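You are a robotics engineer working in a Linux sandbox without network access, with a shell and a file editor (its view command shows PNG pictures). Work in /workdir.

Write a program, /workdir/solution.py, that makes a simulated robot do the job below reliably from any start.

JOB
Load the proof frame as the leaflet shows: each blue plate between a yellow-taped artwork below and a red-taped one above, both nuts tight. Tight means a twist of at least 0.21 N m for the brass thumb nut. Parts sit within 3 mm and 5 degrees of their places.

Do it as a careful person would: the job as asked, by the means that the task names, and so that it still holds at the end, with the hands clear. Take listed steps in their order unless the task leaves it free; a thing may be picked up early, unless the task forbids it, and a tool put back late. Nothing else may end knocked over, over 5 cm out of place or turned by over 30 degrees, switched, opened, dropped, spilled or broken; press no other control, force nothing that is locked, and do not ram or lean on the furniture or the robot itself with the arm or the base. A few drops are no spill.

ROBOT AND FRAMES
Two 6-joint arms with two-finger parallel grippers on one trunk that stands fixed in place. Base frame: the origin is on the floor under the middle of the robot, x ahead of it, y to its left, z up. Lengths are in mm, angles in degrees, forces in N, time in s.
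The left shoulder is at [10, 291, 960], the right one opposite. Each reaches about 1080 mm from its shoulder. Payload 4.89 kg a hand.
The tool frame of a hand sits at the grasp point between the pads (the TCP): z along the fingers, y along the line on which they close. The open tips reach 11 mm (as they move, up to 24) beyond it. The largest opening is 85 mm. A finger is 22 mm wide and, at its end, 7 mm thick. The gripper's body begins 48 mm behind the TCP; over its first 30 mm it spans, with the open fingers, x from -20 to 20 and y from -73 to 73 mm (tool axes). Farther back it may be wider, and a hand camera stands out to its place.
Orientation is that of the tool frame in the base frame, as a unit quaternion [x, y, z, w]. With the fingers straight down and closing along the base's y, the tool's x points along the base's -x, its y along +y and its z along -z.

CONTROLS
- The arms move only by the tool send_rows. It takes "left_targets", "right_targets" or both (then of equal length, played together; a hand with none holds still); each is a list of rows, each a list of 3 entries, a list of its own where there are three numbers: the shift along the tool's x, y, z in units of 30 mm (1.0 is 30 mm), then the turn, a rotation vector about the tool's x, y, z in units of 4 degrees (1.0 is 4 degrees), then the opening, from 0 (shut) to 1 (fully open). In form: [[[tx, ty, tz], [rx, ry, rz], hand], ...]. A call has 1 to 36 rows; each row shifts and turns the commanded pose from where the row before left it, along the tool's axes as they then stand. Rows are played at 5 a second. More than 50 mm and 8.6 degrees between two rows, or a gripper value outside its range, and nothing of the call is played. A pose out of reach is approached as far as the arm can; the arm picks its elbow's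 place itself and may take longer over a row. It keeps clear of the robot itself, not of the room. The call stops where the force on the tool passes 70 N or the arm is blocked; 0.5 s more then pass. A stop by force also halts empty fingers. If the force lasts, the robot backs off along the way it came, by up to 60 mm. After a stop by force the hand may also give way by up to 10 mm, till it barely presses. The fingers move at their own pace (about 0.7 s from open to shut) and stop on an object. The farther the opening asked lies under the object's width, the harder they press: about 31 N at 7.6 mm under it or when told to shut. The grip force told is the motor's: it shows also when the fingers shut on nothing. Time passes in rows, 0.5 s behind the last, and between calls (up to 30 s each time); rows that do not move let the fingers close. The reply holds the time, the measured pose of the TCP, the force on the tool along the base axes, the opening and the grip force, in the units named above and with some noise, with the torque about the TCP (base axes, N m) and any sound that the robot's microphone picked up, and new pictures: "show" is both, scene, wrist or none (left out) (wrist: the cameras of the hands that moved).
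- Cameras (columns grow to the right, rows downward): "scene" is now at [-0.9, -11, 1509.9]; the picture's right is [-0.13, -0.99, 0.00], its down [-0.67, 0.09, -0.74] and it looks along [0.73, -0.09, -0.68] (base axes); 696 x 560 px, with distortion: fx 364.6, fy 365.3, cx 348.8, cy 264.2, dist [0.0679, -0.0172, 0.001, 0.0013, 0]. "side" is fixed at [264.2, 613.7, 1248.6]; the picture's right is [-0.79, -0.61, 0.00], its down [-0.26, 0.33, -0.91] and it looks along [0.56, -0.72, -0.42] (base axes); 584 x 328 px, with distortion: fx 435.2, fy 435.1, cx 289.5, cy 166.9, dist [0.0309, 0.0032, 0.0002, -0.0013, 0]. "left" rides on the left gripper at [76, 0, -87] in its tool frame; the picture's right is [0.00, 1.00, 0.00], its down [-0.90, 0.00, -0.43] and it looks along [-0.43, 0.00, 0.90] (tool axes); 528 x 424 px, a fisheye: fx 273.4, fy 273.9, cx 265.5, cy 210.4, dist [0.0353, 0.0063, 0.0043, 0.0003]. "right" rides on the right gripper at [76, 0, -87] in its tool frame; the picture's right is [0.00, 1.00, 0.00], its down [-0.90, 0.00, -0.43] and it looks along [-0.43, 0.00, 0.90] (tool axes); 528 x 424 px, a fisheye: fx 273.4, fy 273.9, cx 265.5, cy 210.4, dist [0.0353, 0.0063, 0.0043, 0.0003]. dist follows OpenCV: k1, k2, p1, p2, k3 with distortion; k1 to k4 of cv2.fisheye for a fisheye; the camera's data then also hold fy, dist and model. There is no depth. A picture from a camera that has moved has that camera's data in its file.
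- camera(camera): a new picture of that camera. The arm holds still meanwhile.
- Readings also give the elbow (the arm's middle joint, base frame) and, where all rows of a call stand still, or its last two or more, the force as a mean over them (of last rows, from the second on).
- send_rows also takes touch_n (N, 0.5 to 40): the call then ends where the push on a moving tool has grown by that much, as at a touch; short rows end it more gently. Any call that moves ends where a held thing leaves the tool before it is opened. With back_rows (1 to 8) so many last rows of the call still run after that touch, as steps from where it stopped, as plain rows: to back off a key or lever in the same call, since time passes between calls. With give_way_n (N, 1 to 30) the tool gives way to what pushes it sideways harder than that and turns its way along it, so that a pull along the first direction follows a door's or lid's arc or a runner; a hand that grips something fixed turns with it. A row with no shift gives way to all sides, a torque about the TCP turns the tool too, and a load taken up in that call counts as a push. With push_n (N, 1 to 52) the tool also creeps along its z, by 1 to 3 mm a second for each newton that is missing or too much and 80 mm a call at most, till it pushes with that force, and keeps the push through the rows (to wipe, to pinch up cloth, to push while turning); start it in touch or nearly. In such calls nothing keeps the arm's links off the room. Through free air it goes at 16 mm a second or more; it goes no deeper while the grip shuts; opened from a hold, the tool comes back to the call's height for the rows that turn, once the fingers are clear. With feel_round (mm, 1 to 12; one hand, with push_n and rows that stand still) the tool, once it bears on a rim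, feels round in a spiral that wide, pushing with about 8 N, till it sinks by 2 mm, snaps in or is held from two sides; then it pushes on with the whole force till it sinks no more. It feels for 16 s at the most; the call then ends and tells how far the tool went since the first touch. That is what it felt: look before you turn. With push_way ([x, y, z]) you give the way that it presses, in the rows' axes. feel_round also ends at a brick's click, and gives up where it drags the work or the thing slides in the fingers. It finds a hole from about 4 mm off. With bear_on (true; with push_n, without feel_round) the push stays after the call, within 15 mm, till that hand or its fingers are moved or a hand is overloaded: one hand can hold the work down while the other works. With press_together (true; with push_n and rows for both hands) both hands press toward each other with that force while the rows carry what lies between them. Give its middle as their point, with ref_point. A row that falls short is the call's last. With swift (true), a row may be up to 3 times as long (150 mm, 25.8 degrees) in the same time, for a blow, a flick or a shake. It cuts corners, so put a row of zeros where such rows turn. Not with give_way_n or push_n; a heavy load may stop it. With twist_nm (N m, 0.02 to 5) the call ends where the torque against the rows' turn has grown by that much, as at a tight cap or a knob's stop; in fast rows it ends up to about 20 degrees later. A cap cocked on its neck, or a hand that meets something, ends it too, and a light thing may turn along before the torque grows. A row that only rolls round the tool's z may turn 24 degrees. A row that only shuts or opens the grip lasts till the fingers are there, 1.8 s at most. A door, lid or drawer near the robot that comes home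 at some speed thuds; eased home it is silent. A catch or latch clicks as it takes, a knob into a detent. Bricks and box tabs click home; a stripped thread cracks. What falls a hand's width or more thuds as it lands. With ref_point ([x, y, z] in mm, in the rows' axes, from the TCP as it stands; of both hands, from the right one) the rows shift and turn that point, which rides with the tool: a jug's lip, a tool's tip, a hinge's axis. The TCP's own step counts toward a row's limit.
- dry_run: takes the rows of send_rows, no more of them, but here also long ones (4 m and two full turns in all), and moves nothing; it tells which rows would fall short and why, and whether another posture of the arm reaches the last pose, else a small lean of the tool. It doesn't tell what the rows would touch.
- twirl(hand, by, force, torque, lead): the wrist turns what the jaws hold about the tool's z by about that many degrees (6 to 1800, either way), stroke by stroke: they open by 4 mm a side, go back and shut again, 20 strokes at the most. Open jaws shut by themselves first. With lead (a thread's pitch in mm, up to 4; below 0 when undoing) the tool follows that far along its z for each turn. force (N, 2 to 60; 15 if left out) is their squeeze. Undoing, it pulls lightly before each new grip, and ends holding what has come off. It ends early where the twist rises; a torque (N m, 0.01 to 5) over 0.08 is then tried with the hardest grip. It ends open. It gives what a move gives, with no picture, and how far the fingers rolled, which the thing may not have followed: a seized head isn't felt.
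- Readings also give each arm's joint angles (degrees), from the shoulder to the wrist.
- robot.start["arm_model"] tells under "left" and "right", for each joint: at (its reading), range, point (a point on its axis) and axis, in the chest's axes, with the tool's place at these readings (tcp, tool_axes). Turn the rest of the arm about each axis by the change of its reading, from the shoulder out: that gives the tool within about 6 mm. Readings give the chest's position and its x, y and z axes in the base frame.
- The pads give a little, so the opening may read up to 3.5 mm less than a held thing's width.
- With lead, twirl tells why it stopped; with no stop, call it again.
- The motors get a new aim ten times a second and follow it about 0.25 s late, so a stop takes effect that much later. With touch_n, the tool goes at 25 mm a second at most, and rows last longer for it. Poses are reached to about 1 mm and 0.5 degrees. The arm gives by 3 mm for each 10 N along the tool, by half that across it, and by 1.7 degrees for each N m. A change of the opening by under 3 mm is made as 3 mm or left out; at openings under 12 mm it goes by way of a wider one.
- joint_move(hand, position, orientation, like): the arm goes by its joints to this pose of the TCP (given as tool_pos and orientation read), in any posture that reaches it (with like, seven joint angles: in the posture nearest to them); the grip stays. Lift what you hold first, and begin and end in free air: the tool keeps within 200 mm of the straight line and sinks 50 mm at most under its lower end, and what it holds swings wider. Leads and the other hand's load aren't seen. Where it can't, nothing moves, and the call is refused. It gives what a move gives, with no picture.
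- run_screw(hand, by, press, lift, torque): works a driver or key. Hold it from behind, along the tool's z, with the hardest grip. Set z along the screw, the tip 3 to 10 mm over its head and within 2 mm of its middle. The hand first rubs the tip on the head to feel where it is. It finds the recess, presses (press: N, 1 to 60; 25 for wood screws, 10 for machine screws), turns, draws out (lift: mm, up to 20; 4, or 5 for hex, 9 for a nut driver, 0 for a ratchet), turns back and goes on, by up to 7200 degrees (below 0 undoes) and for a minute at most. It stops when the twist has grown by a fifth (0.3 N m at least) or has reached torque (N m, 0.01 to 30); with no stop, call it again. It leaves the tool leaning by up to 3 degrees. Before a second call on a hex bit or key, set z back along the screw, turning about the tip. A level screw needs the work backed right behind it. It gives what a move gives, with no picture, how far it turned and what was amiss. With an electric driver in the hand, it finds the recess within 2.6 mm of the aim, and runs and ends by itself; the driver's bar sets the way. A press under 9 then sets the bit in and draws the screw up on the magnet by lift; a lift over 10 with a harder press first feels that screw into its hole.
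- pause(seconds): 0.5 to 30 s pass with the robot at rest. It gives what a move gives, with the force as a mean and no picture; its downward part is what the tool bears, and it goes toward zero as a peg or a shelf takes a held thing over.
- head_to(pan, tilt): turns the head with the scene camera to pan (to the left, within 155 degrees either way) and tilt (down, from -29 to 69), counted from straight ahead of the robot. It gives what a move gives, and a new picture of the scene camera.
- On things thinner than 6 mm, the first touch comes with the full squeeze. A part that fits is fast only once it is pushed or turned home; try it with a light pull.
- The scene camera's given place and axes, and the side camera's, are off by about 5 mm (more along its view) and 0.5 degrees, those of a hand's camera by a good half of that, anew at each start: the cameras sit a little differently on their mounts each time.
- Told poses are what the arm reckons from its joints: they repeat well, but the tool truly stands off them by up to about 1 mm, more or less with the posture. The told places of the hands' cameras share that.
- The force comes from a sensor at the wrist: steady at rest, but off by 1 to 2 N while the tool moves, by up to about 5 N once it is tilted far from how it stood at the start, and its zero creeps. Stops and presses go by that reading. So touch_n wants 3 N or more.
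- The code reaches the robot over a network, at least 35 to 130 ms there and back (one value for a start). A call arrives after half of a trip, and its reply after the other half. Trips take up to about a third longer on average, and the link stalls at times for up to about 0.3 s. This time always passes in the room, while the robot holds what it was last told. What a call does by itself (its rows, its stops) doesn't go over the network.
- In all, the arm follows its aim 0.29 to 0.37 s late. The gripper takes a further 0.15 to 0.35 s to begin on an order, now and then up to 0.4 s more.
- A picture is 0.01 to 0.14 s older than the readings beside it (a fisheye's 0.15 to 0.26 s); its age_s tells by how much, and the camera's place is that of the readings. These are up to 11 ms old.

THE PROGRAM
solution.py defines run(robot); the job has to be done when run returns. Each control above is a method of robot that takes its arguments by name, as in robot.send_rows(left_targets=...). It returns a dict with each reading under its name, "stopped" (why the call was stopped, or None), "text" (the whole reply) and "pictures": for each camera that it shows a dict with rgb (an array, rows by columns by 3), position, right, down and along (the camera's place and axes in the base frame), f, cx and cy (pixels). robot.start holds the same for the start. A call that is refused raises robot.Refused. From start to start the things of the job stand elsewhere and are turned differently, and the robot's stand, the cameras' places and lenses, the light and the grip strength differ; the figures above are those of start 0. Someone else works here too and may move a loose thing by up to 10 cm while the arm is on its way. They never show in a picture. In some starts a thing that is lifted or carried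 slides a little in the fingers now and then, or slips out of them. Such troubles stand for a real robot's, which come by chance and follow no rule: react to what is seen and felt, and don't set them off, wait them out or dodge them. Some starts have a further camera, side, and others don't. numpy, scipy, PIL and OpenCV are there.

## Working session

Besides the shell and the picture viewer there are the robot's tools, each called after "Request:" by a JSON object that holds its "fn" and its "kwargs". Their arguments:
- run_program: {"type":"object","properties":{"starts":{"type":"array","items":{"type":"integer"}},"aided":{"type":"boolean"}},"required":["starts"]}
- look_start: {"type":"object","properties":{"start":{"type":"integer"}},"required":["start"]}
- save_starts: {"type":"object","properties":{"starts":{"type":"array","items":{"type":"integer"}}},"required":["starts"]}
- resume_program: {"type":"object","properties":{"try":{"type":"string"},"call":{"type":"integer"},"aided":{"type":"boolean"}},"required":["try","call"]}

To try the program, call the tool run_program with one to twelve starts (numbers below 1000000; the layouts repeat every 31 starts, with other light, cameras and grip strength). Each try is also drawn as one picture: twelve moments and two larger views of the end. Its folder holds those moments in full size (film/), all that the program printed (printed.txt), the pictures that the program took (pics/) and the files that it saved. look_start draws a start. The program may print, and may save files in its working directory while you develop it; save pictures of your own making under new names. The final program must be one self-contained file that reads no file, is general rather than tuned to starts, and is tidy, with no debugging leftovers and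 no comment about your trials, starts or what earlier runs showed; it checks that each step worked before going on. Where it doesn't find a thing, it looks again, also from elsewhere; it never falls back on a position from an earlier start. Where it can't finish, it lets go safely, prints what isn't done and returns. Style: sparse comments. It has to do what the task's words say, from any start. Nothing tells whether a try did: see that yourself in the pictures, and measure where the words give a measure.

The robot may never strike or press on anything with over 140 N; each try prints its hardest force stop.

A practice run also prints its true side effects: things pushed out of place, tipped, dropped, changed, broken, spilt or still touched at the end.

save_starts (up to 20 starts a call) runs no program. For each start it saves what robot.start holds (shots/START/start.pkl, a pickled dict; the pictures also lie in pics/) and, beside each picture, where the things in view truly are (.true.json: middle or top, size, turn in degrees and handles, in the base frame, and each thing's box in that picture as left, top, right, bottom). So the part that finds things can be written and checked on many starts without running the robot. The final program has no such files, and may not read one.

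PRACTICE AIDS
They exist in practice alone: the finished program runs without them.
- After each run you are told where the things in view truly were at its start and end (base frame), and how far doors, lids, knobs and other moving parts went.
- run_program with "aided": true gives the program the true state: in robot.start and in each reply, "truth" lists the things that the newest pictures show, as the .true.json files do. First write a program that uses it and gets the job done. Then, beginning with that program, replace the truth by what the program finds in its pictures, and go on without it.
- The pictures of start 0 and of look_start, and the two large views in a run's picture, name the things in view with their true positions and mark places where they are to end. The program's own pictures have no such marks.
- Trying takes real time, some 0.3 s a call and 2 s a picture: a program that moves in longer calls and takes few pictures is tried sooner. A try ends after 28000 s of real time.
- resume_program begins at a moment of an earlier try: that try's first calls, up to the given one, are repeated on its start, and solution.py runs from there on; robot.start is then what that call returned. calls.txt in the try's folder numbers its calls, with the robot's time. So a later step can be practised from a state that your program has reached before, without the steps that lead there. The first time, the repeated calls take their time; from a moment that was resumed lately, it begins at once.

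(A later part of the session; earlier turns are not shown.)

Request:
{"fn": "run_program", "kwargs": {"starts": [341,344,346,348,350,353,355,357,360,362,366,370]}}

```text
start 341: the program ran to its end; ended at 998 s after 345 calls; force stops 0; side effects: none; picture: runs/083_start341/film.png
truly, at the start (base frame, mm): proof frame base middle [812.0, -187.0, 771.0], turned -85.0 degrees; yellow-taped lower artwork middle [696.0, 200.0, 755.0], turned -92.0 degrees; red-taped upper artwork middle [925.0, 184.0, 755.0], turned -91.0 degrees; small blue test plate middle [812.0, 167.0, 754.0], turned -94.0 degrees; register pin middle [700.0, 27.0, 757.0], turned -90.0 degrees; register pin middle [700.0, -18.0, 757.0], turned -90.0 degrees; yellow-taped lower artwork middle [908.0, -485.0, 755.0], turned -89.0 degrees; red-taped upper artwork middle [821.0, -502.0, 755.0], turned -88.0 degrees; small blue test plate middle [723.0, -485.0, 754.0], turned -90.0 degrees; register pin middle [700.0, -63.0, 757.0], turned -90.0 degrees; register pin middle [700.0, -108.0, 757.0], turned -90.0 degrees; orange light meter middle [658.0, -408.0, 750.0], turned -165.0 degrees; clear pressure lid middle [940.0, -150.0, 758.0], turned -90.0 degrees; brass thumb nut middle [680.0, -185.0, 747.0], turned 160.0 degrees; brass thumb nut middle [686.0, -337.0, 747.0], turned -113.0 degrees
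truly, at the end (base frame, mm): proof frame base middle [812.0, -187.0, 771.0], turned -85.0 degrees; yellow-taped lower artwork middle [803.0, -92.0, 770.0], turned -85.0 degrees; red-taped upper artwork middle [803.0, -92.0, 774.0], turned -85.0 degrees; small blue test plate middle [803.0, -92.0, 772.0], turned -85.0 degrees; register pin middle [814.0, -30.0, 770.0], turned 5.0 degrees; register pin middle [825.0, -151.0, 770.0], turned -40.0 degrees; yellow-taped lower artwork middle [820.0, -281.0, 770.0], turned -85.0 degrees; red-taped upper artwork middle [820.0, -281.0, 774.0], turned -85.0 degrees; small blue test plate middle [820.0, -281.0, 772.0], turned -85.0 degrees; register pin middle [831.0, -219.0, 770.0], turned -130.0 degrees; register pin middle [842.0, -340.0, 770.0], turned -10.0 degrees; orange light meter middle [812.0, -187.0, 763.0], turned 140.0 degrees; clear pressure lid middle [812.0, -186.0, 780.0], turned -85.0 degrees; brass thumb nut middle [795.0, -6.0, 792.0], turned 151.0 degrees; brass thumb nut middle [828.0, -368.0, 792.0], turned -121.0 degrees; red mesh tin middle [755.0, 690.0, 749.0], turned -90.0 degrees
The frame is loaded and both nuts are tight.

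start 344: the program ran to its end; ended at 1089 s after 385 calls; force stops 0; side effects: none; picture: runs/083_start344/film.png
truly, at the start (base frame, mm): proof frame base middle [833.0, -79.0, 771.0], turned -93.0 degrees; yellow-taped lower artwork middle [695.0, 176.0, 753.0], turned -86.0 degrees; red-taped upper artwork middle [1019.0, 221.0, 741.0], turned -125.0 degrees; small blue test plate middle [805.0, 247.0, 754.0], turned -89.0 degrees; register pin middle [700.0, 77.0, 757.0], turned -90.0 degrees; register pin middle [700.0, 32.0, 757.0], turned -90.0 degrees; yellow-taped lower artwork middle [933.0, -449.0, 755.0], turned -81.0 degrees; red-taped upper artwork middle [824.0, -378.0, 753.0], turned -87.0 degrees; small blue test plate middle [666.0, -448.0, 754.0], turned -91.0 degrees; register pin middle [700.0, -13.0, 757.0], turned -90.0 degrees; register pin middle [700.0, -58.0, 757.0], turned -90.0 degrees; orange light meter middle [660.0, -17.0, 750.0], turned 157.0 degrees; clear pressure lid middle [940.0, -100.0, 758.0], turned -90.0 degrees; brass thumb nut middle [655.0, -86.0, 747.0], turned -79.0 degrees; brass thumb nut middle [673.0, -284.0, 747.0], turned 84.0 degrees
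truly, at the end (base frame, mm): proof frame base middle [832.0, -79.0, 771.0], turned -93.0 degrees; yellow-taped lower artwork middle [837.0, 15.0, 770.0], turned -94.0 degrees; red-taped upper artwork middle [838.0, 15.0, 774.0], turned -94.0 degrees; small blue test plate middle [839.0, 16.0, 772.0], turned -94.0 degrees; register pin middle [858.0, 75.0, 770.0], turned -169.0 degrees; register pin middle [850.0, -46.0, 770.0], turned -48.0 degrees; yellow-taped lower artwork middle [827.0, -173.0, 770.0], turned -93.0 degrees; red-taped upper artwork middle [827.0, -174.0, 774.0], turned -93.0 degrees; small blue test plate middle [827.0, -174.0, 772.0], turned -93.0 degrees; register pin middle [847.0, -114.0, 770.0], turned -139.0 degrees; register pin middle [839.0, -236.0, 770.0], turned 175.0 degrees; orange light meter middle [833.0, -79.0, 763.0], turned -113.0 degrees; clear pressure lid middle [833.0, -79.0, 780.0], turned -93.0 degrees; brass thumb nut middle [843.0, 102.0, 792.0], turned -96.0 degrees; brass thumb nut middle [822.0, -261.0, 792.0], turned 65.0 degrees
The frame is loaded and both nuts are tight.

start 346: the program ran to its end; ended at 1240 s after 442 calls; force stops 0; side effects: none; picture: runs/083_start346/film.png
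truly, at the start (base frame, mm): proof frame base middle [819.0, -193.0, 771.0], turned -94.0 degrees; yellow-taped lower artwork middle [698.0, 116.0, 755.0], turned -89.0 degrees; red-taped upper artwork middle [907.0, 118.0, 755.0], turned -88.0 degrees; small blue test plate middle [799.0, 120.0, 754.0], turned -93.0 degrees; register pin middle [700.0, -23.0, 757.0], turned -90.0 degrees; register pin middle [700.0, -68.0, 757.0], turned -90.0 degrees; yellow-taped lower artwork middle [909.0, -519.0, 755.0], turned -88.0 degrees; red-taped upper artwork middle [826.0, -516.0, 755.0], turned -86.0 degrees; small blue test plate middle [710.0, -522.0, 754.0], turned -89.0 degrees; register pin middle [700.0, -113.0, 757.0], turned -90.0 degrees; register pin middle [700.0, -158.0, 757.0], turned -90.0 degrees; orange light meter middle [696.0, -405.0, 750.0], turned 39.0 degrees; clear pressure lid middle [940.0, -200.0, 758.0], turned -90.0 degrees; brass thumb nut middle [689.0, -224.0, 747.0], turned -144.0 degrees; brass thumb nut middle [690.0, -317.0, 747.0], turned -166.0 degrees
truly, at the end (base frame, mm): proof frame base middle [819.0, -193.0, 771.0], turned -94.0 degrees; yellow-taped lower artwork middle [826.0, -99.0, 770.0], turned -94.0 degrees; red-taped upper artwork middle [826.0, -98.0, 774.0], turned -94.0 degrees; small blue test plate middle [826.0, -99.0, 772.0], turned -94.0 degrees; register pin middle [846.0, -39.0, 770.0], turned 152.0 degrees; register pin middle [838.0, -160.0, 770.0], turned -48.0 degrees; yellow-taped lower artwork middle [813.0, -288.0, 770.0], turned -94.0 degrees; red-taped upper artwork middle [813.0, -288.0, 774.0], turned -94.0 degrees; small blue test plate middle [813.0, -288.0, 772.0], turned -94.0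 degrees; register pin middle [833.0, -228.0, 770.0], turned -139.0 degrees; register pin middle [825.0, -350.0, 770.0], turned -4.0 degrees; orange light meter middle [819.0, -193.0, 763.0], turned 126.0 degrees; clear pressure lid middle [820.0, -193.0, 780.0], turned -94.0 degrees; brass thumb nut middle [832.0, -12.0, 792.0], turned -155.0 degrees; brass thumb nut middle [807.0, -375.0, 792.0], turned 178.0 degrees; red mesh tin middle [755.0, 640.0, 749.0], turned -90.0 degrees
Trying again: the right arm stopped in row 8 (right hand): the held thing left the tool; the commanded pose is now the measured one
Trying again: the right arm stopped in row 3 (right hand): the held thing left the tool; the commanded pose is now the measured one
Trying again: the thumb nut slipped out
The frame is loaded and both nuts are tight.

start 348: the program ran to its end; ended at 1074 s after 364 calls; force stops 0; side effects: none; picture: runs/083_start348/film.png
truly, at the start (base frame, mm): proof frame base middle [814.0, -168.0, 771.0], turned -86.0 degrees; yellow-taped lower artwork middle [733.0, 172.0, 755.0], turned -90.0 degrees; red-taped upper artwork middle [959.0, 202.0, 751.0], turned -91.0 degrees; small blue test plate middle [805.0, 185.0, 754.0], turned -90.0 degrees; register pin middle [700.0, 27.0, 757.0], turned -90.0 degrees; register pin middle [700.0, -18.0, 757.0], turned -90.0 degrees; yellow-taped lower artwork middle [906.0, -469.0, 755.0], turned -93.0 degrees; red-taped upper artwork middle [805.0, -485.0, 755.0], turned -90.0 degrees; small blue test plate middle [727.0, -499.0, 754.0], turned -92.0 degrees; register pin middle [700.0, -63.0, 757.0], turned -90.0 degrees; register pin middle [700.0, -108.0, 757.0], turned -90.0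 degrees; orange light meter middle [683.0, -338.0, 750.0], turned 155.0 degrees; clear pressure lid middle [940.0, -150.0, 758.0], turned -90.0 degrees; brass thumb nut middle [704.0, -245.0, 747.0], turned -107.0 degrees; brass thumb nut middle [707.0, -196.0, 747.0], turned -86.0 degrees
truly, at the end (base frame, mm): proof frame base middle [814.0, -168.0, 771.0], turned -86.0 degrees; yellow-taped lower artwork middle [806.0, -74.0, 770.0], turned -86.0 degrees; red-taped upper artwork middle [806.0, -74.0, 774.0], turned -86.0 degrees; small blue test plate middle [806.0, -74.0, 772.0], turned -86.0 degrees; register pin middle [818.0, -12.0, 770.0], turned -161.0 degrees; register pin middle [827.0, -133.0, 770.0], turned -41.0 degrees; yellow-taped lower artwork middle [821.0, -263.0, 770.0], turned -86.0 degrees; red-taped upper artwork middle [821.0, -263.0, 774.0], turned -86.0 degrees; small blue test plate middle [821.0, -262.0, 772.0], turned -86.0 degrees; register pin middle [832.0, -201.0, 770.0], turned -131.0 degrees; register pin middle [841.0, -322.0, 770.0], turned -11.0 degrees; orange light meter middle [813.0, -168.0, 763.0], turned 69.0 degrees; clear pressure lid middle [815.0, -168.0, 780.0], turned -86.0 degrees; brass thumb nut middle [827.0, -350.0, 792.0], turned -159.0 degrees; brass thumb nut middle [800.0, 13.0, 792.0], turned -92.0 degrees; red mesh tin middle [755.0, 690.0, 749.0], turned -90.0 degrees
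The frame is loaded and both nuts are tight.

start 350: the program ran to its end; ended at 1205 s after 417 calls; force stops 0; side effects: none; picture: runs/083_start350/film.png
truly, at the start (base frame, mm): proof frame base middle [882.0, -67.0, 771.0], turned -90.0 degrees; yellow-taped lower artwork middle [749.0, 254.0, 755.0], turned -88.0 degrees; red-taped upper artwork middle [955.0, 235.0, 755.0], turned -90.0 degrees; small blue test plate middle [870.0, 252.0, 754.0], turned -88.0 degrees; register pin middle [750.0, 77.0, 757.0], turned -90.0 degrees; register pin middle [750.0, 32.0, 757.0], turned -90.0 degrees; yellow-taped lower artwork middle [937.0, -449.0, 755.0], turned -87.0 degrees; red-taped upper artwork middle [856.0, -417.0, 755.0], turned -88.0 degrees; small blue test plate middle [778.0, -452.0, 754.0], turned -91.0 degrees; register pin middle [750.0, -13.0, 757.0], turned -90.0 degrees; register pin middle [750.0, -58.0, 757.0], turned -90.0 degrees; orange light meter middle [767.0, -207.0, 750.0], turned 79.0 degrees; clear pressure lid middle [990.0, -100.0, 758.0], turned -90.0 degrees; brass thumb nut middle [747.0, -102.0, 747.0], turned 62.0 degrees; brass thumb nut middle [714.0, -266.0, 747.0], turned -142.0 degrees
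truly, at the end (base frame, mm): proof frame base middle [882.0, -67.0, 771.0], turned -90.0 degrees; yellow-taped lower artwork middle [882.0, 29.0, 770.0], turned -90.0 degrees; red-taped upper artwork middle [882.0, 29.0, 774.0], turned -90.0 degrees; small blue test plate middle [881.0, 29.0, 772.0], turned -90.0 degrees; register pin middle [898.0, 89.0, 770.0], turned -165.0 degrees; register pin middle [898.0, -33.0, 770.0], turned -45.0 degrees; yellow-taped lower artwork middle [882.0, -161.0, 770.0], turned -90.0 degrees; red-taped upper artwork middle [882.0, -161.0, 774.0], turned -90.0 degrees; small blue test plate middle [882.0, -162.0, 772.0], turned -90.0 degrees; register pin middle [898.0, -100.0, 770.0], turned -135.0 degrees; register pin middle [898.0, -222.0, 770.0], turned -15.0 degrees; orange light meter middle [882.0, -67.0, 763.0], turned -11.0 degrees; clear pressure lid middle [882.0, -66.0, 780.0], turned -90.0 degrees; brass thumb nut middle [882.0, 115.0, 792.0], turned -9.0 degrees; brass thumb nut middle [882.0, -249.0, 792.0], turned -154.0 degrees
Trying again: the right arm stopped in row 8 (right hand): the held thing left the tool; the commanded pose is now the measured one
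Trying again: the right arm stopped in row 2 (right hand): the held thing left the tool; the commanded pose is now the measured one
Trying again: the right arm stopped in row 6 (right hand): the held thing left the tool; the commanded pose is now the measured one
The frame is loaded and both nuts are tight.

start 353: the program ran to its end; ended at 1132 s after 373 calls; force stops 0; side effects: none; picture: runs/083_start353/film.png
truly, at the start (base frame, mm): proof frame base middle [833.0, -157.0, 771.0], turned -93.0 degrees; yellow-taped lower artwork middle [673.0, 198.0, 755.0], turned -82.0 degrees; red-taped upper artwork middle [904.0, 170.0, 755.0], turned -94.0 degrees; small blue test plate middle [817.0, 205.0, 754.0], turned -91.0 degrees; register pin middle [700.0, 27.0, 757.0], turned -90.0 degrees; register pin middle [700.0, -18.0, 757.0], turned -90.0 degrees; yellow-taped lower artwork middle [908.0, -501.0, 755.0], turned -91.0 degrees; red-taped upper artwork middle [807.0, -501.0, 755.0], turned -96.0 degrees; small blue test plate middle [676.0, -468.0, 754.0], turned -94.0 degrees; register pin middle [700.0, -63.0, 757.0], turned -90.0 degrees; register pin middle [700.0, -108.0, 757.0], turned -90.0 degrees; orange light meter middle [693.0, -179.0, 750.0], turned 123.0 degrees; clear pressure lid middle [940.0, -150.0, 758.0], turned -90.0 degrees; brass thumb nut middle [710.0, -246.0, 747.0], turned -129.0 degrees; brass thumb nut middle [674.0, -326.0, 747.0], turned -87.0 degrees
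truly, at the end (base frame, mm): proof frame base middle [833.0, -157.0, 771.0], turned -93.0 degrees; yellow-taped lower artwork middle [839.0, -62.0, 770.0], turned -93.0 degrees; red-taped upper artwork middle [839.0, -62.0, 774.0], turned -93.0 degrees; small blue test plate middle [839.0, -62.0, 772.0], turned -93.0 degrees; register pin middle [858.0, -2.0, 770.0], turned -3.0 degrees; register pin middle [851.0, -123.0, 770.0], turned -48.0 degrees; yellow-taped lower artwork middle [828.0, -251.0, 770.0], turned -93.0 degrees; red-taped upper artwork middle [828.0, -251.0, 774.0], turned -93.0 degrees; small blue test plate middle [828.0, -251.0, 772.0], turned -93.0 degrees; register pin middle [847.0, -191.0, 770.0], turned -138.0 degrees; register pin middle [841.0, -313.0, 770.0], turned 176.0 degrees; orange light meter middle [834.0, -156.0, 763.0], turned -150.0 degrees; clear pressure lid middle [834.0, -156.0, 780.0], turned -93.0 degrees; brass thumb nut middle [843.0, 25.0, 792.0], turned -147.0 degrees; brass thumb nut middle [823.0, -338.0, 792.0], turned -102.0 degrees; red mesh tin middle [755.0, 690.0, 749.0], turned -90.0 degrees
The frame is loaded and both nuts are tight.

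start 355: the program ran to its end; ended at 1070 s after 359 calls; force stops 0; side effects: none; picture: runs/083_start355/film.png
truly, at the start (base frame, mm): proof frame base middle [832.0, -174.0, 771.0], turned -93.0 degrees; yellow-taped lower artwork middle [671.0, 116.0, 755.0], turned -83.0 degrees; red-taped upper artwork middle [905.0, 135.0, 755.0], turned -90.0 degrees; small blue test plate middle [824.0, 150.0, 754.0], turned -89.0 degrees; register pin middle [700.0, -23.0, 757.0], turned -90.0 degrees; register pin middle [700.0, -68.0, 757.0], turned -90.0 degrees; yellow-taped lower artwork middle [880.0, -557.0, 755.0], turned -89.0 degrees; red-taped upper artwork middle [805.0, -535.0, 755.0], turned -90.0 degrees; small blue test plate middle [667.0, -511.0, 754.0], turned -95.0 degrees; register pin middle [700.0, -113.0, 757.0], turned -90.0 degrees; register pin middle [700.0, -158.0, 757.0], turned -90.0 degrees; orange light meter middle [656.0, -182.0, 750.0], turned -22.0 degrees; clear pressure lid middle [940.0, -200.0, 758.0], turned -90.0 degrees; brass thumb nut middle [739.0, -322.0, 747.0], turned 17.0 degrees; brass thumb nut middle [682.0, -390.0, 747.0], turned 136.0 degrees
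truly, at the end (base frame, mm): proof frame base middle [832.0, -174.0, 771.0], turned -93.0 degrees; yellow-taped lower artwork middle [837.0, -79.0, 770.0], turned -93.0 degrees; red-taped upper artwork middle [837.0, -79.0, 774.0], turned -93.0 degrees; small blue test plate middle [837.0, -79.0, 772.0], turned -93.0 degrees; register pin middle [856.0, -19.0, 770.0], turned -168.0 degrees; register pin middle [850.0, -141.0, 770.0], turned -48.0 degrees; yellow-taped lower artwork middle [827.0, -269.0, 770.0], turned -93.0 degrees; red-taped upper artwork middle [828.0, -269.0, 774.0], turned -93.0 degrees; small blue test plate middle [828.0, -269.0, 772.0], turned -93.0 degrees; register pin middle [846.0, -209.0, 770.0], turned -138.0 degrees; register pin middle [840.0, -331.0, 770.0], turned 178.0 degrees; orange light meter middle [832.0, -175.0, 763.0], turned 65.0 degrees; clear pressure lid middle [832.0, -175.0, 780.0], turned -93.0 degrees; brass thumb nut middle [841.0, 7.0, 792.0], turned 1.0 degrees; brass thumb nut middle [823.0, -356.0, 792.0], turned 119.0 degrees; red mesh tin middle [755.0, 640.0, 749.0], turned -90.0 degrees
The frame is loaded and both nuts are tight.

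start 357: the program ran to its end; ended at 1080 s after 363 calls; force stops 0; side effects: none; picture: runs/083_start357/film.png
truly, at the start (base frame, mm): proof frame base middle [841.0, -130.0, 771.0], turned -91.0 degrees; yellow-taped lower artwork middle [705.0, 185.0, 755.0], turned -90.0 degrees; red-taped upper artwork middle [952.0, 209.0, 753.0], turned -87.0 degrees; small blue test plate middle [822.0, 203.0, 754.0], turned -95.0 degrees; register pin middle [700.0, 27.0, 757.0], turned -90.0 degrees; register pin middle [700.0, -18.0, 757.0], turned -90.0 degrees; yellow-taped lower artwork middle [926.0, -467.0, 755.0], turned -86.0 degrees; red-taped upper artwork middle [815.0, -497.0, 755.0], turned -88.0 degrees; small blue test plate middle [713.0, -465.0, 754.0], turned -95.0 degrees; register pin middle [700.0, -63.0, 757.0], turned -90.0 degrees; register pin middle [700.0, -108.0, 757.0], turned -90.0 degrees; orange light meter middle [733.0, -356.0, 750.0], turned 102.0 degrees; clear pressure lid middle [940.0, -150.0, 758.0], turned -90.0 degrees; brass thumb nut middle [741.0, -201.0, 747.0], turned -81.0 degrees; brass thumb nut middle [652.0, -272.0, 747.0], turned -105.0 degrees
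truly, at the end (base frame, mm): proof frame base middle [841.0, -130.0, 771.0], turned -91.0 degrees; yellow-taped lower artwork middle [842.0, -35.0, 770.0], turned -91.0 degrees; red-taped upper artwork middle [843.0, -34.0, 774.0], turned -91.0 degrees; small blue test plate middle [843.0, -34.0, 772.0], turned -91.0 degrees; register pin middle [859.0, 26.0, 770.0], turned -166.0 degrees; register pin middle [857.0, -96.0, 770.0], turned -46.0 degrees; yellow-taped lower artwork middle [840.0, -224.0, 770.0], turned -90.0 degrees; red-taped upper artwork middle [840.0, -224.0, 774.0], turned -91.0 degrees; small blue test plate middle [840.0, -224.0, 772.0], turned -91.0 degrees; register pin middle [856.0, -164.0, 770.0], turned -136.0 degrees; register pin middle [855.0, -286.0, 770.0], turned -15.0 degrees; orange light meter middle [840.0, -130.0, 763.0], turned -167.0 degrees; clear pressure lid middle [841.0, -129.0, 780.0], turned -91.0 degrees; brass thumb nut middle [843.0, 52.0, 792.0], turned -90.0 degrees; brass thumb nut middle [839.0, -312.0, 792.0], turned -117.0 degrees; red mesh tin middle [755.0, 690.0, 749.0], turned -90.0 degrees
The frame is loaded and both nuts are tight.

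start 360: the program ran to its end; ended at 1115 s after 372 calls; force stops 0; side effects: none; picture: runs/083_start360/film.png
truly, at the start (base frame, mm): proof frame base middle [841.0, -243.0, 771.0], turned -91.0 degrees; yellow-taped lower artwork middle [705.0, 135.0, 755.0], turned -90.0 degrees; red-taped upper artwork middle [973.0, 146.0, 751.0], turned -68.0 degrees; small blue test plate middle [797.0, 152.0, 754.0], turned -85.0 degrees; register pin middle [700.0, -23.0, 757.0], turned -90.0 degrees; register pin middle [700.0, -68.0, 757.0], turned -90.0 degrees; yellow-taped lower artwork middle [951.0, -550.0, 753.0], turned -83.0 degrees; red-taped upper artwork middle [803.0, -555.0, 755.0], turned -93.0 degrees; small blue test plate middle [721.0, -549.0, 754.0], turned -90.0 degrees; register pin middle [700.0, -113.0, 757.0], turned -90.0 degrees; register pin middle [700.0, -158.0, 757.0], turned -90.0 degrees; orange light meter middle [737.0, 24.0, 750.0], turned 62.0 degrees; clear pressure lid middle [940.0, -200.0, 758.0], turned -90.0 degrees; brass thumb nut middle [749.0, -311.0, 747.0], turned -47.0 degrees; brass thumb nut middle [670.0, -327.0, 747.0], turned -59.0 degrees
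truly, at the end (base frame, mm): proof frame base middle [841.0, -243.0, 771.0], turned -91.0 degrees; yellow-taped lower artwork middle [844.0, -148.0, 770.0], turned -91.0 degrees; red-taped upper artwork middle [844.0, -148.0, 774.0], turned -91.0 degrees; small blue test plate middle [844.0, -148.0, 772.0], turned -91.0 degrees; register pin middle [861.0, -88.0, 770.0], turned -155.0 degrees; register pin middle [858.0, -210.0, 770.0], turned -47.0 degrees; yellow-taped lower artwork middle [839.0, -338.0, 770.0], turned -91.0 degrees; red-taped upper artwork middle [839.0, -339.0, 774.0], turned -91.0 degrees; small blue test plate middle [839.0, -338.0, 772.0], turned -91.0 degrees; register pin middle [856.0, -278.0, 770.0], turned -136.0 degrees; register pin middle [853.0, -399.0, 770.0], turned -16.0 degrees; orange light meter middle [841.0, -243.0, 763.0], turned 151.0 degrees; clear pressure lid middle [840.0, -244.0, 780.0], turned -91.0 degrees; brass thumb nut middle [845.0, -61.0, 792.0], turned -62.0 degrees; brass thumb nut middle [837.0, -425.0, 792.0], turned -67.0 degrees; red mesh tin middle [755.0, 640.0, 749.0], turned -90.0 degrees
The frame is loaded and both nuts are tight.

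start 362: the program ran to its end; ended at 119 s after 55 calls; force stops 0; side effects: none; picture: runs/083_start362/film.png
truly, at the start (base frame, mm): proof frame base middle [813.0, -284.0, 771.0], turned -83.0 degrees; yellow-taped lower artwork middle [705.0, 85.0, 755.0], turned -90.0 degrees; red-taped upper artwork middle [929.0, 70.0, 755.0], turned -84.0 degrees; small blue test plate middle [789.0, 27.0, 752.0], turned -97.0 degrees; register pin middle [700.0, -73.0, 757.0], turned -90.0 degrees; register pin middle [700.0, -118.0, 757.0], turned -90.0 degrees; yellow-taped lower artwork middle [905.0, -585.0, 755.0], turned -90.0 degrees; red-taped upper artwork middle [823.0, -600.0, 755.0], turned -91.0 degrees; small blue test plate middle [696.0, -600.0, 754.0], turned -92.0 degrees; register pin middle [700.0, -163.0, 757.0], turned -90.0 degrees; register pin middle [700.0, -208.0, 757.0], turned -90.0 degrees; orange light meter middle [672.0, -451.0, 750.0], turned 60.0 degrees; clear pressure lid middle [940.0, -250.0, 758.0], turned -90.0 degrees; brass thumb nut middle [704.0, -332.0, 747.0], turned -60.0 degrees; brass thumb nut middle [650.0, -378.0, 747.0], turned -96.0 degrees
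truly, at the end (base frame, mm): proof frame base middle [813.0, -284.0, 771.0], turned -83.0 degrees; yellow-taped lower artwork middle [705.0, 85.0, 755.0], turned -90.0 degrees; red-taped upper artwork middle [929.0, 70.0, 755.0], turned -84.0 degrees; small blue test plate middle [789.0, 27.0, 752.0], turned -97.0 degrees; register pin middle [700.0, -73.0, 757.0], turned -90.0 degrees; yellow-taped lower artwork middle [905.0, -585.0, 755.0], turned -90.0 degrees; red-taped upper artwork middle [823.0, -600.0, 755.0], turned -91.0 degrees; small blue test plate middle [696.0, -600.0, 754.0], turned -92.0 degrees; register pin middle [700.0, -163.0, 757.0], turned -90.0 degrees; register pin middle [700.0, -208.0, 757.0], turned -90.0 degrees; orange light meter middle [672.0, -451.0, 750.0], turned 60.0 degrees; clear pressure lid middle [940.0, -250.0, 758.0], turned -90.0 degrees; brass thumb nut middle [704.0, -332.0, 747.0], turned -60.0 degrees; brass thumb nut middle [650.0, -378.0, 747.0], turned -96.0 degrees; red mesh tin middle [755.0, 590.0, 749.0], turned -90.0 degrees; brown sample box right front ear middle [727.0, 697.0, 741.0], turned to -0.0 degrees (shut 90.0, open 0.0)
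truly, parts that move: brown sample box right front ear turns from 90 (shut) to 0 (open) degrees: -0 at the start, -0 to -0 on the way, -0 at the end
Stopped: the left camera does not make out the frame
Not done: 1 x light meter, 4 x register pin, 2 x yellow-taped artwork, 2 x blue plate, 2 x red-taped artwork, 1 x lid, 2 x thumb nut, tightening 2 x thumb nut

start 366: the program ran to its end; ended at 1391 s after 531 calls; force stops 0; side effects: none; picture: runs/083_start366/film.png
truly, at the start (base frame, mm): proof frame base middle [825.0, -159.0, 771.0], turned -97.0 degrees; yellow-taped lower artwork middle [662.0, 150.0, 754.0], turned -88.0 degrees; red-taped upper artwork middle [925.0, 203.0, 755.0], turned -88.0 degrees; small blue test plate middle [790.0, 198.0, 754.0], turned -88.0 degrees; register pin middle [700.0, 27.0, 757.0], turned -90.0 degrees; register pin middle [700.0, -18.0, 757.0], turned -90.0 degrees; yellow-taped lower artwork middle [956.0, -496.0, 752.0], turned -79.0 degrees; red-taped upper artwork middle [780.0, -506.0, 755.0], turned -90.0 degrees; small blue test plate middle [672.0, -501.0, 754.0], turned -85.0 degrees; register pin middle [700.0, -63.0, 757.0], turned -90.0 degrees; register pin middle [700.0, -108.0, 757.0], turned -90.0 degrees; orange light meter middle [668.0, -163.0, 750.0], turned -12.0 degrees; clear pressure lid middle [940.0, -150.0, 758.0], turned -90.0 degrees; brass thumb nut middle [669.0, -215.0, 747.0], turned 6.0 degrees; brass thumb nut middle [697.0, -301.0, 747.0], turned -102.0 degrees
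truly, at the end (base frame, mm): proof frame base middle [824.0, -158.0, 771.0], turned -97.0 degrees; yellow-taped lower artwork middle [836.0, -64.0, 770.0], turned -97.0 degrees; red-taped upper artwork middle [836.0, -64.0, 774.0], turned -97.0 degrees; small blue test plate middle [836.0, -64.0, 772.0], turned -97.0 degrees; register pin middle [859.0, -5.0, 770.0], turned -172.0 degrees; register pin middle [845.0, -126.0, 770.0], turned -52.0 degrees; yellow-taped lower artwork middle [814.0, -252.0, 770.0], turned -97.0 degrees; red-taped upper artwork middle [813.0, -252.0, 774.0], turned -97.0 degrees; small blue test plate middle [813.0, -253.0, 772.0], turned -97.0 degrees; register pin middle [836.0, -194.0, 770.0], turned -141.0 degrees; register pin middle [822.0, -315.0, 770.0], turned -7.0 degrees; orange light meter middle [825.0, -157.0, 763.0], turned 27.0 degrees; clear pressure lid middle [825.0, -159.0, 780.0], turned -97.0 degrees; brass thumb nut middle [846.0, 23.0, 792.0], turned -153.0 degrees; brass thumb nut middle [803.0, -339.0, 792.0], turned -121.0 degrees; red mesh tin middle [755.0, 690.0, 749.0], turned -90.0 degrees
Trying again: the right arm stopped in row 5 (right hand): the held thing left the tool; the commanded pose is now the measured one
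Trying again: the right arm stopped in row 3 (right hand): the held thing left the tool; the commanded pose is now the measured one
Trying again: the right arm stopped in row 6 (right hand): the held thing left the tool; the commanded pose is now the measured one
Trying again: the left arm stopped in row 34 (left hand): the held thing left the tool; the commanded pose is now the measured one
The frame is loaded and both nuts are tight.

start 370: the program ran to its end; ended at 1220 s after 409 calls; force stops 0; side effects: none; picture: runs/083_start370/film.png
truly, at the start (base frame, mm): proof frame base middle [828.0, -189.0, 771.0], turned 87.0 degrees; yellow-taped lower artwork middle [698.0, 206.0, 755.0], turned -103.0 degrees; red-taped upper artwork middle [987.0, 177.0, 741.0], turned -107.0 degrees; small blue test plate middle [802.0, 185.0, 754.0], turned -90.0 degrees; register pin middle [700.0, 27.0, 757.0], turned -90.0 degrees; register pin middle [700.0, -18.0, 757.0], turned -90.0 degrees; yellow-taped lower artwork middle [959.0, -496.0, 752.0], turned -79.0 degrees; red-taped upper artwork middle [805.0, -485.0, 755.0], turned -90.0 degrees; small blue test plate middle [674.0, -464.0, 754.0], turned -93.0 degrees; register pin middle [700.0, -63.0, 757.0], turned -90.0 degrees; register pin middle [700.0, -108.0, 757.0], turned -90.0 degrees; orange light meter middle [738.0, -58.0, 750.0], turned -180.0 degrees; clear pressure lid middle [940.0, -150.0, 758.0], turned -90.0 degrees; brass thumb nut middle [706.0, -216.0, 747.0], turned 134.0 degrees; brass thumb nut middle [699.0, -352.0, 747.0], turned 7.0 degrees
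truly, at the end (base frame, mm): proof frame base middle [828.0, -189.0, 771.0], turned 87.0 degrees; yellow-taped lower artwork middle [832.0, -94.0, 770.0], turned 87.0 degrees; red-taped upper artwork middle [832.0, -94.0, 774.0], turned 87.0 degrees; small blue test plate middle [832.0, -94.0, 772.0], turned 88.0 degrees; register pin middle [819.0, -32.0, 770.0], turned 177.0 degrees; register pin middle [813.0, -154.0, 770.0], turned -137.0 degrees; yellow-taped lower artwork middle [824.0, -284.0, 770.0], turned 87.0 degrees; red-taped upper artwork middle [823.0, -284.0, 774.0], turned 88.0 degrees; small blue test plate middle [823.0, -284.0, 772.0], turned 88.0 degrees; register pin middle [810.0, -222.0, 770.0], turned -48.0 degrees; register pin middle [805.0, -344.0, 770.0], turned -2.0 degrees; orange light meter middle [827.0, -189.0, 763.0], turned -92.0 degrees; clear pressure lid middle [828.0, -189.0, 780.0], turned 87.0 degrees; brass thumb nut middle [836.0, -7.0, 792.0], turned 119.0 degrees; brass thumb nut middle [819.0, -371.0, 792.0], turned -9.0 degrees; red mesh tin middle [755.0, 690.0, 749.0], turned -90.0 degrees
Trying again: the right arm stopped in row 3 (right hand): the held thing left the tool; the commanded pose is now the measured one
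The frame is loaded and both nuts are tight.
```

```bash
cd /workdir && ls runs | tail -15 && ls runs/083_start362 runs/083_start362/pics && cat runs/083_start362/printed.txt && cat runs/083_start362/calls.txt | head -50
```

```text
082_start322
082_start323
082_start324
083_start341
083_start344
083_start346
083_start348
083_start350
083_start353
083_start355
083_start357
083_start360
083_start362
083_start366
083_start370
runs/083_start362:
calls.txt
film
film.png
pics
printed.txt
solution.py

runs/083_start362/pics:
000_left.json
000_left.png
000_right.json
000_right.png
000_scene.json
000_scene.png
000_side.json
000_side.png
004_scene.json
004_scene.png
006_right.json
006_right.png
009_right.json
009_right.png
011_right.json
011_right.png
014_right.json
014_right.png
016_right.json
016_right.png
019_right.json
019_right.png
021_right.json
021_right.png
024_right.json
024_right.png
026_right.json
026_right.png
029_right.json
029_right.png
034_left.json
034_left.png
036_left.json
036_left.png
039_left.json
039_left.png
041_left.json
041_left.png
044_left.json
044_left.png
046_left.json
046_left.png
049_left.json
049_left.png
051_left.json
051_left.png
054_left.json
054_left.png
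056_left.json
056_left.png
059_left.json
059_left.png
061_left.json
061_left.png
064_left.json
064_left.png
066_left.json
066_left.png
069_left.json
069_left.png
Stopped: the left camera does not make out the frame
Not done: 1 x light meter, 4 x register pin, 2 x yellow-taped artwork, 2 x blue plate, 2 x red-taped artwork, 1 x lid, 2 x thumb nut, tightening 2 x thumb nut
1 3.8 s send_rows
2 6.7 s send_rows
3 7.9 s head_to
4 12.3 s send_rows
5 12.3 s camera
6 14.3 s send_rows
7 14.4 s camera
8 18.2 s send_rows
9 18.4 s camera
10 22.8 s send_rows
11 22.8 s camera
12 27.2 s send_rows
13 27.3 s camera
14 32.1 s send_rows
15 32.2 s camera
16 36.4 s send_rows
17 36.5 s camera
18 38.5 s send_rows
19 38.6 s camera
20 41.8 s send_rows
21 41.9 s camera
22 46.6 s send_rows
23 46.7 s camera
24 54.0 s send_rows
25 59.3 s send_rows
26 59.4 s camera
27 61.4 s send_rows
28 61.5 s camera
29 65.7 s send_rows
30 65.8 s camera
31 70.0 s send_rows
32 70.1 s camera
33 74.3 s send_rows
34 74.4 s camera
35 78.8 s send_rows
36 78.9 s camera
37 80.9 s send_rows
38 81.0 s camera
39 85.2 s send_rows
40 85.3 s camera
41 89.5 s send_rows
42 89.6 s camera
43 93.8 s send_rows
44 93.9 s camera
45 98.3 s send_rows
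46 98.4 s camera
47 100.5 s send_rows
48 100.5 s camera
49 104.7 s send_rows
50 104.8 s camera
```

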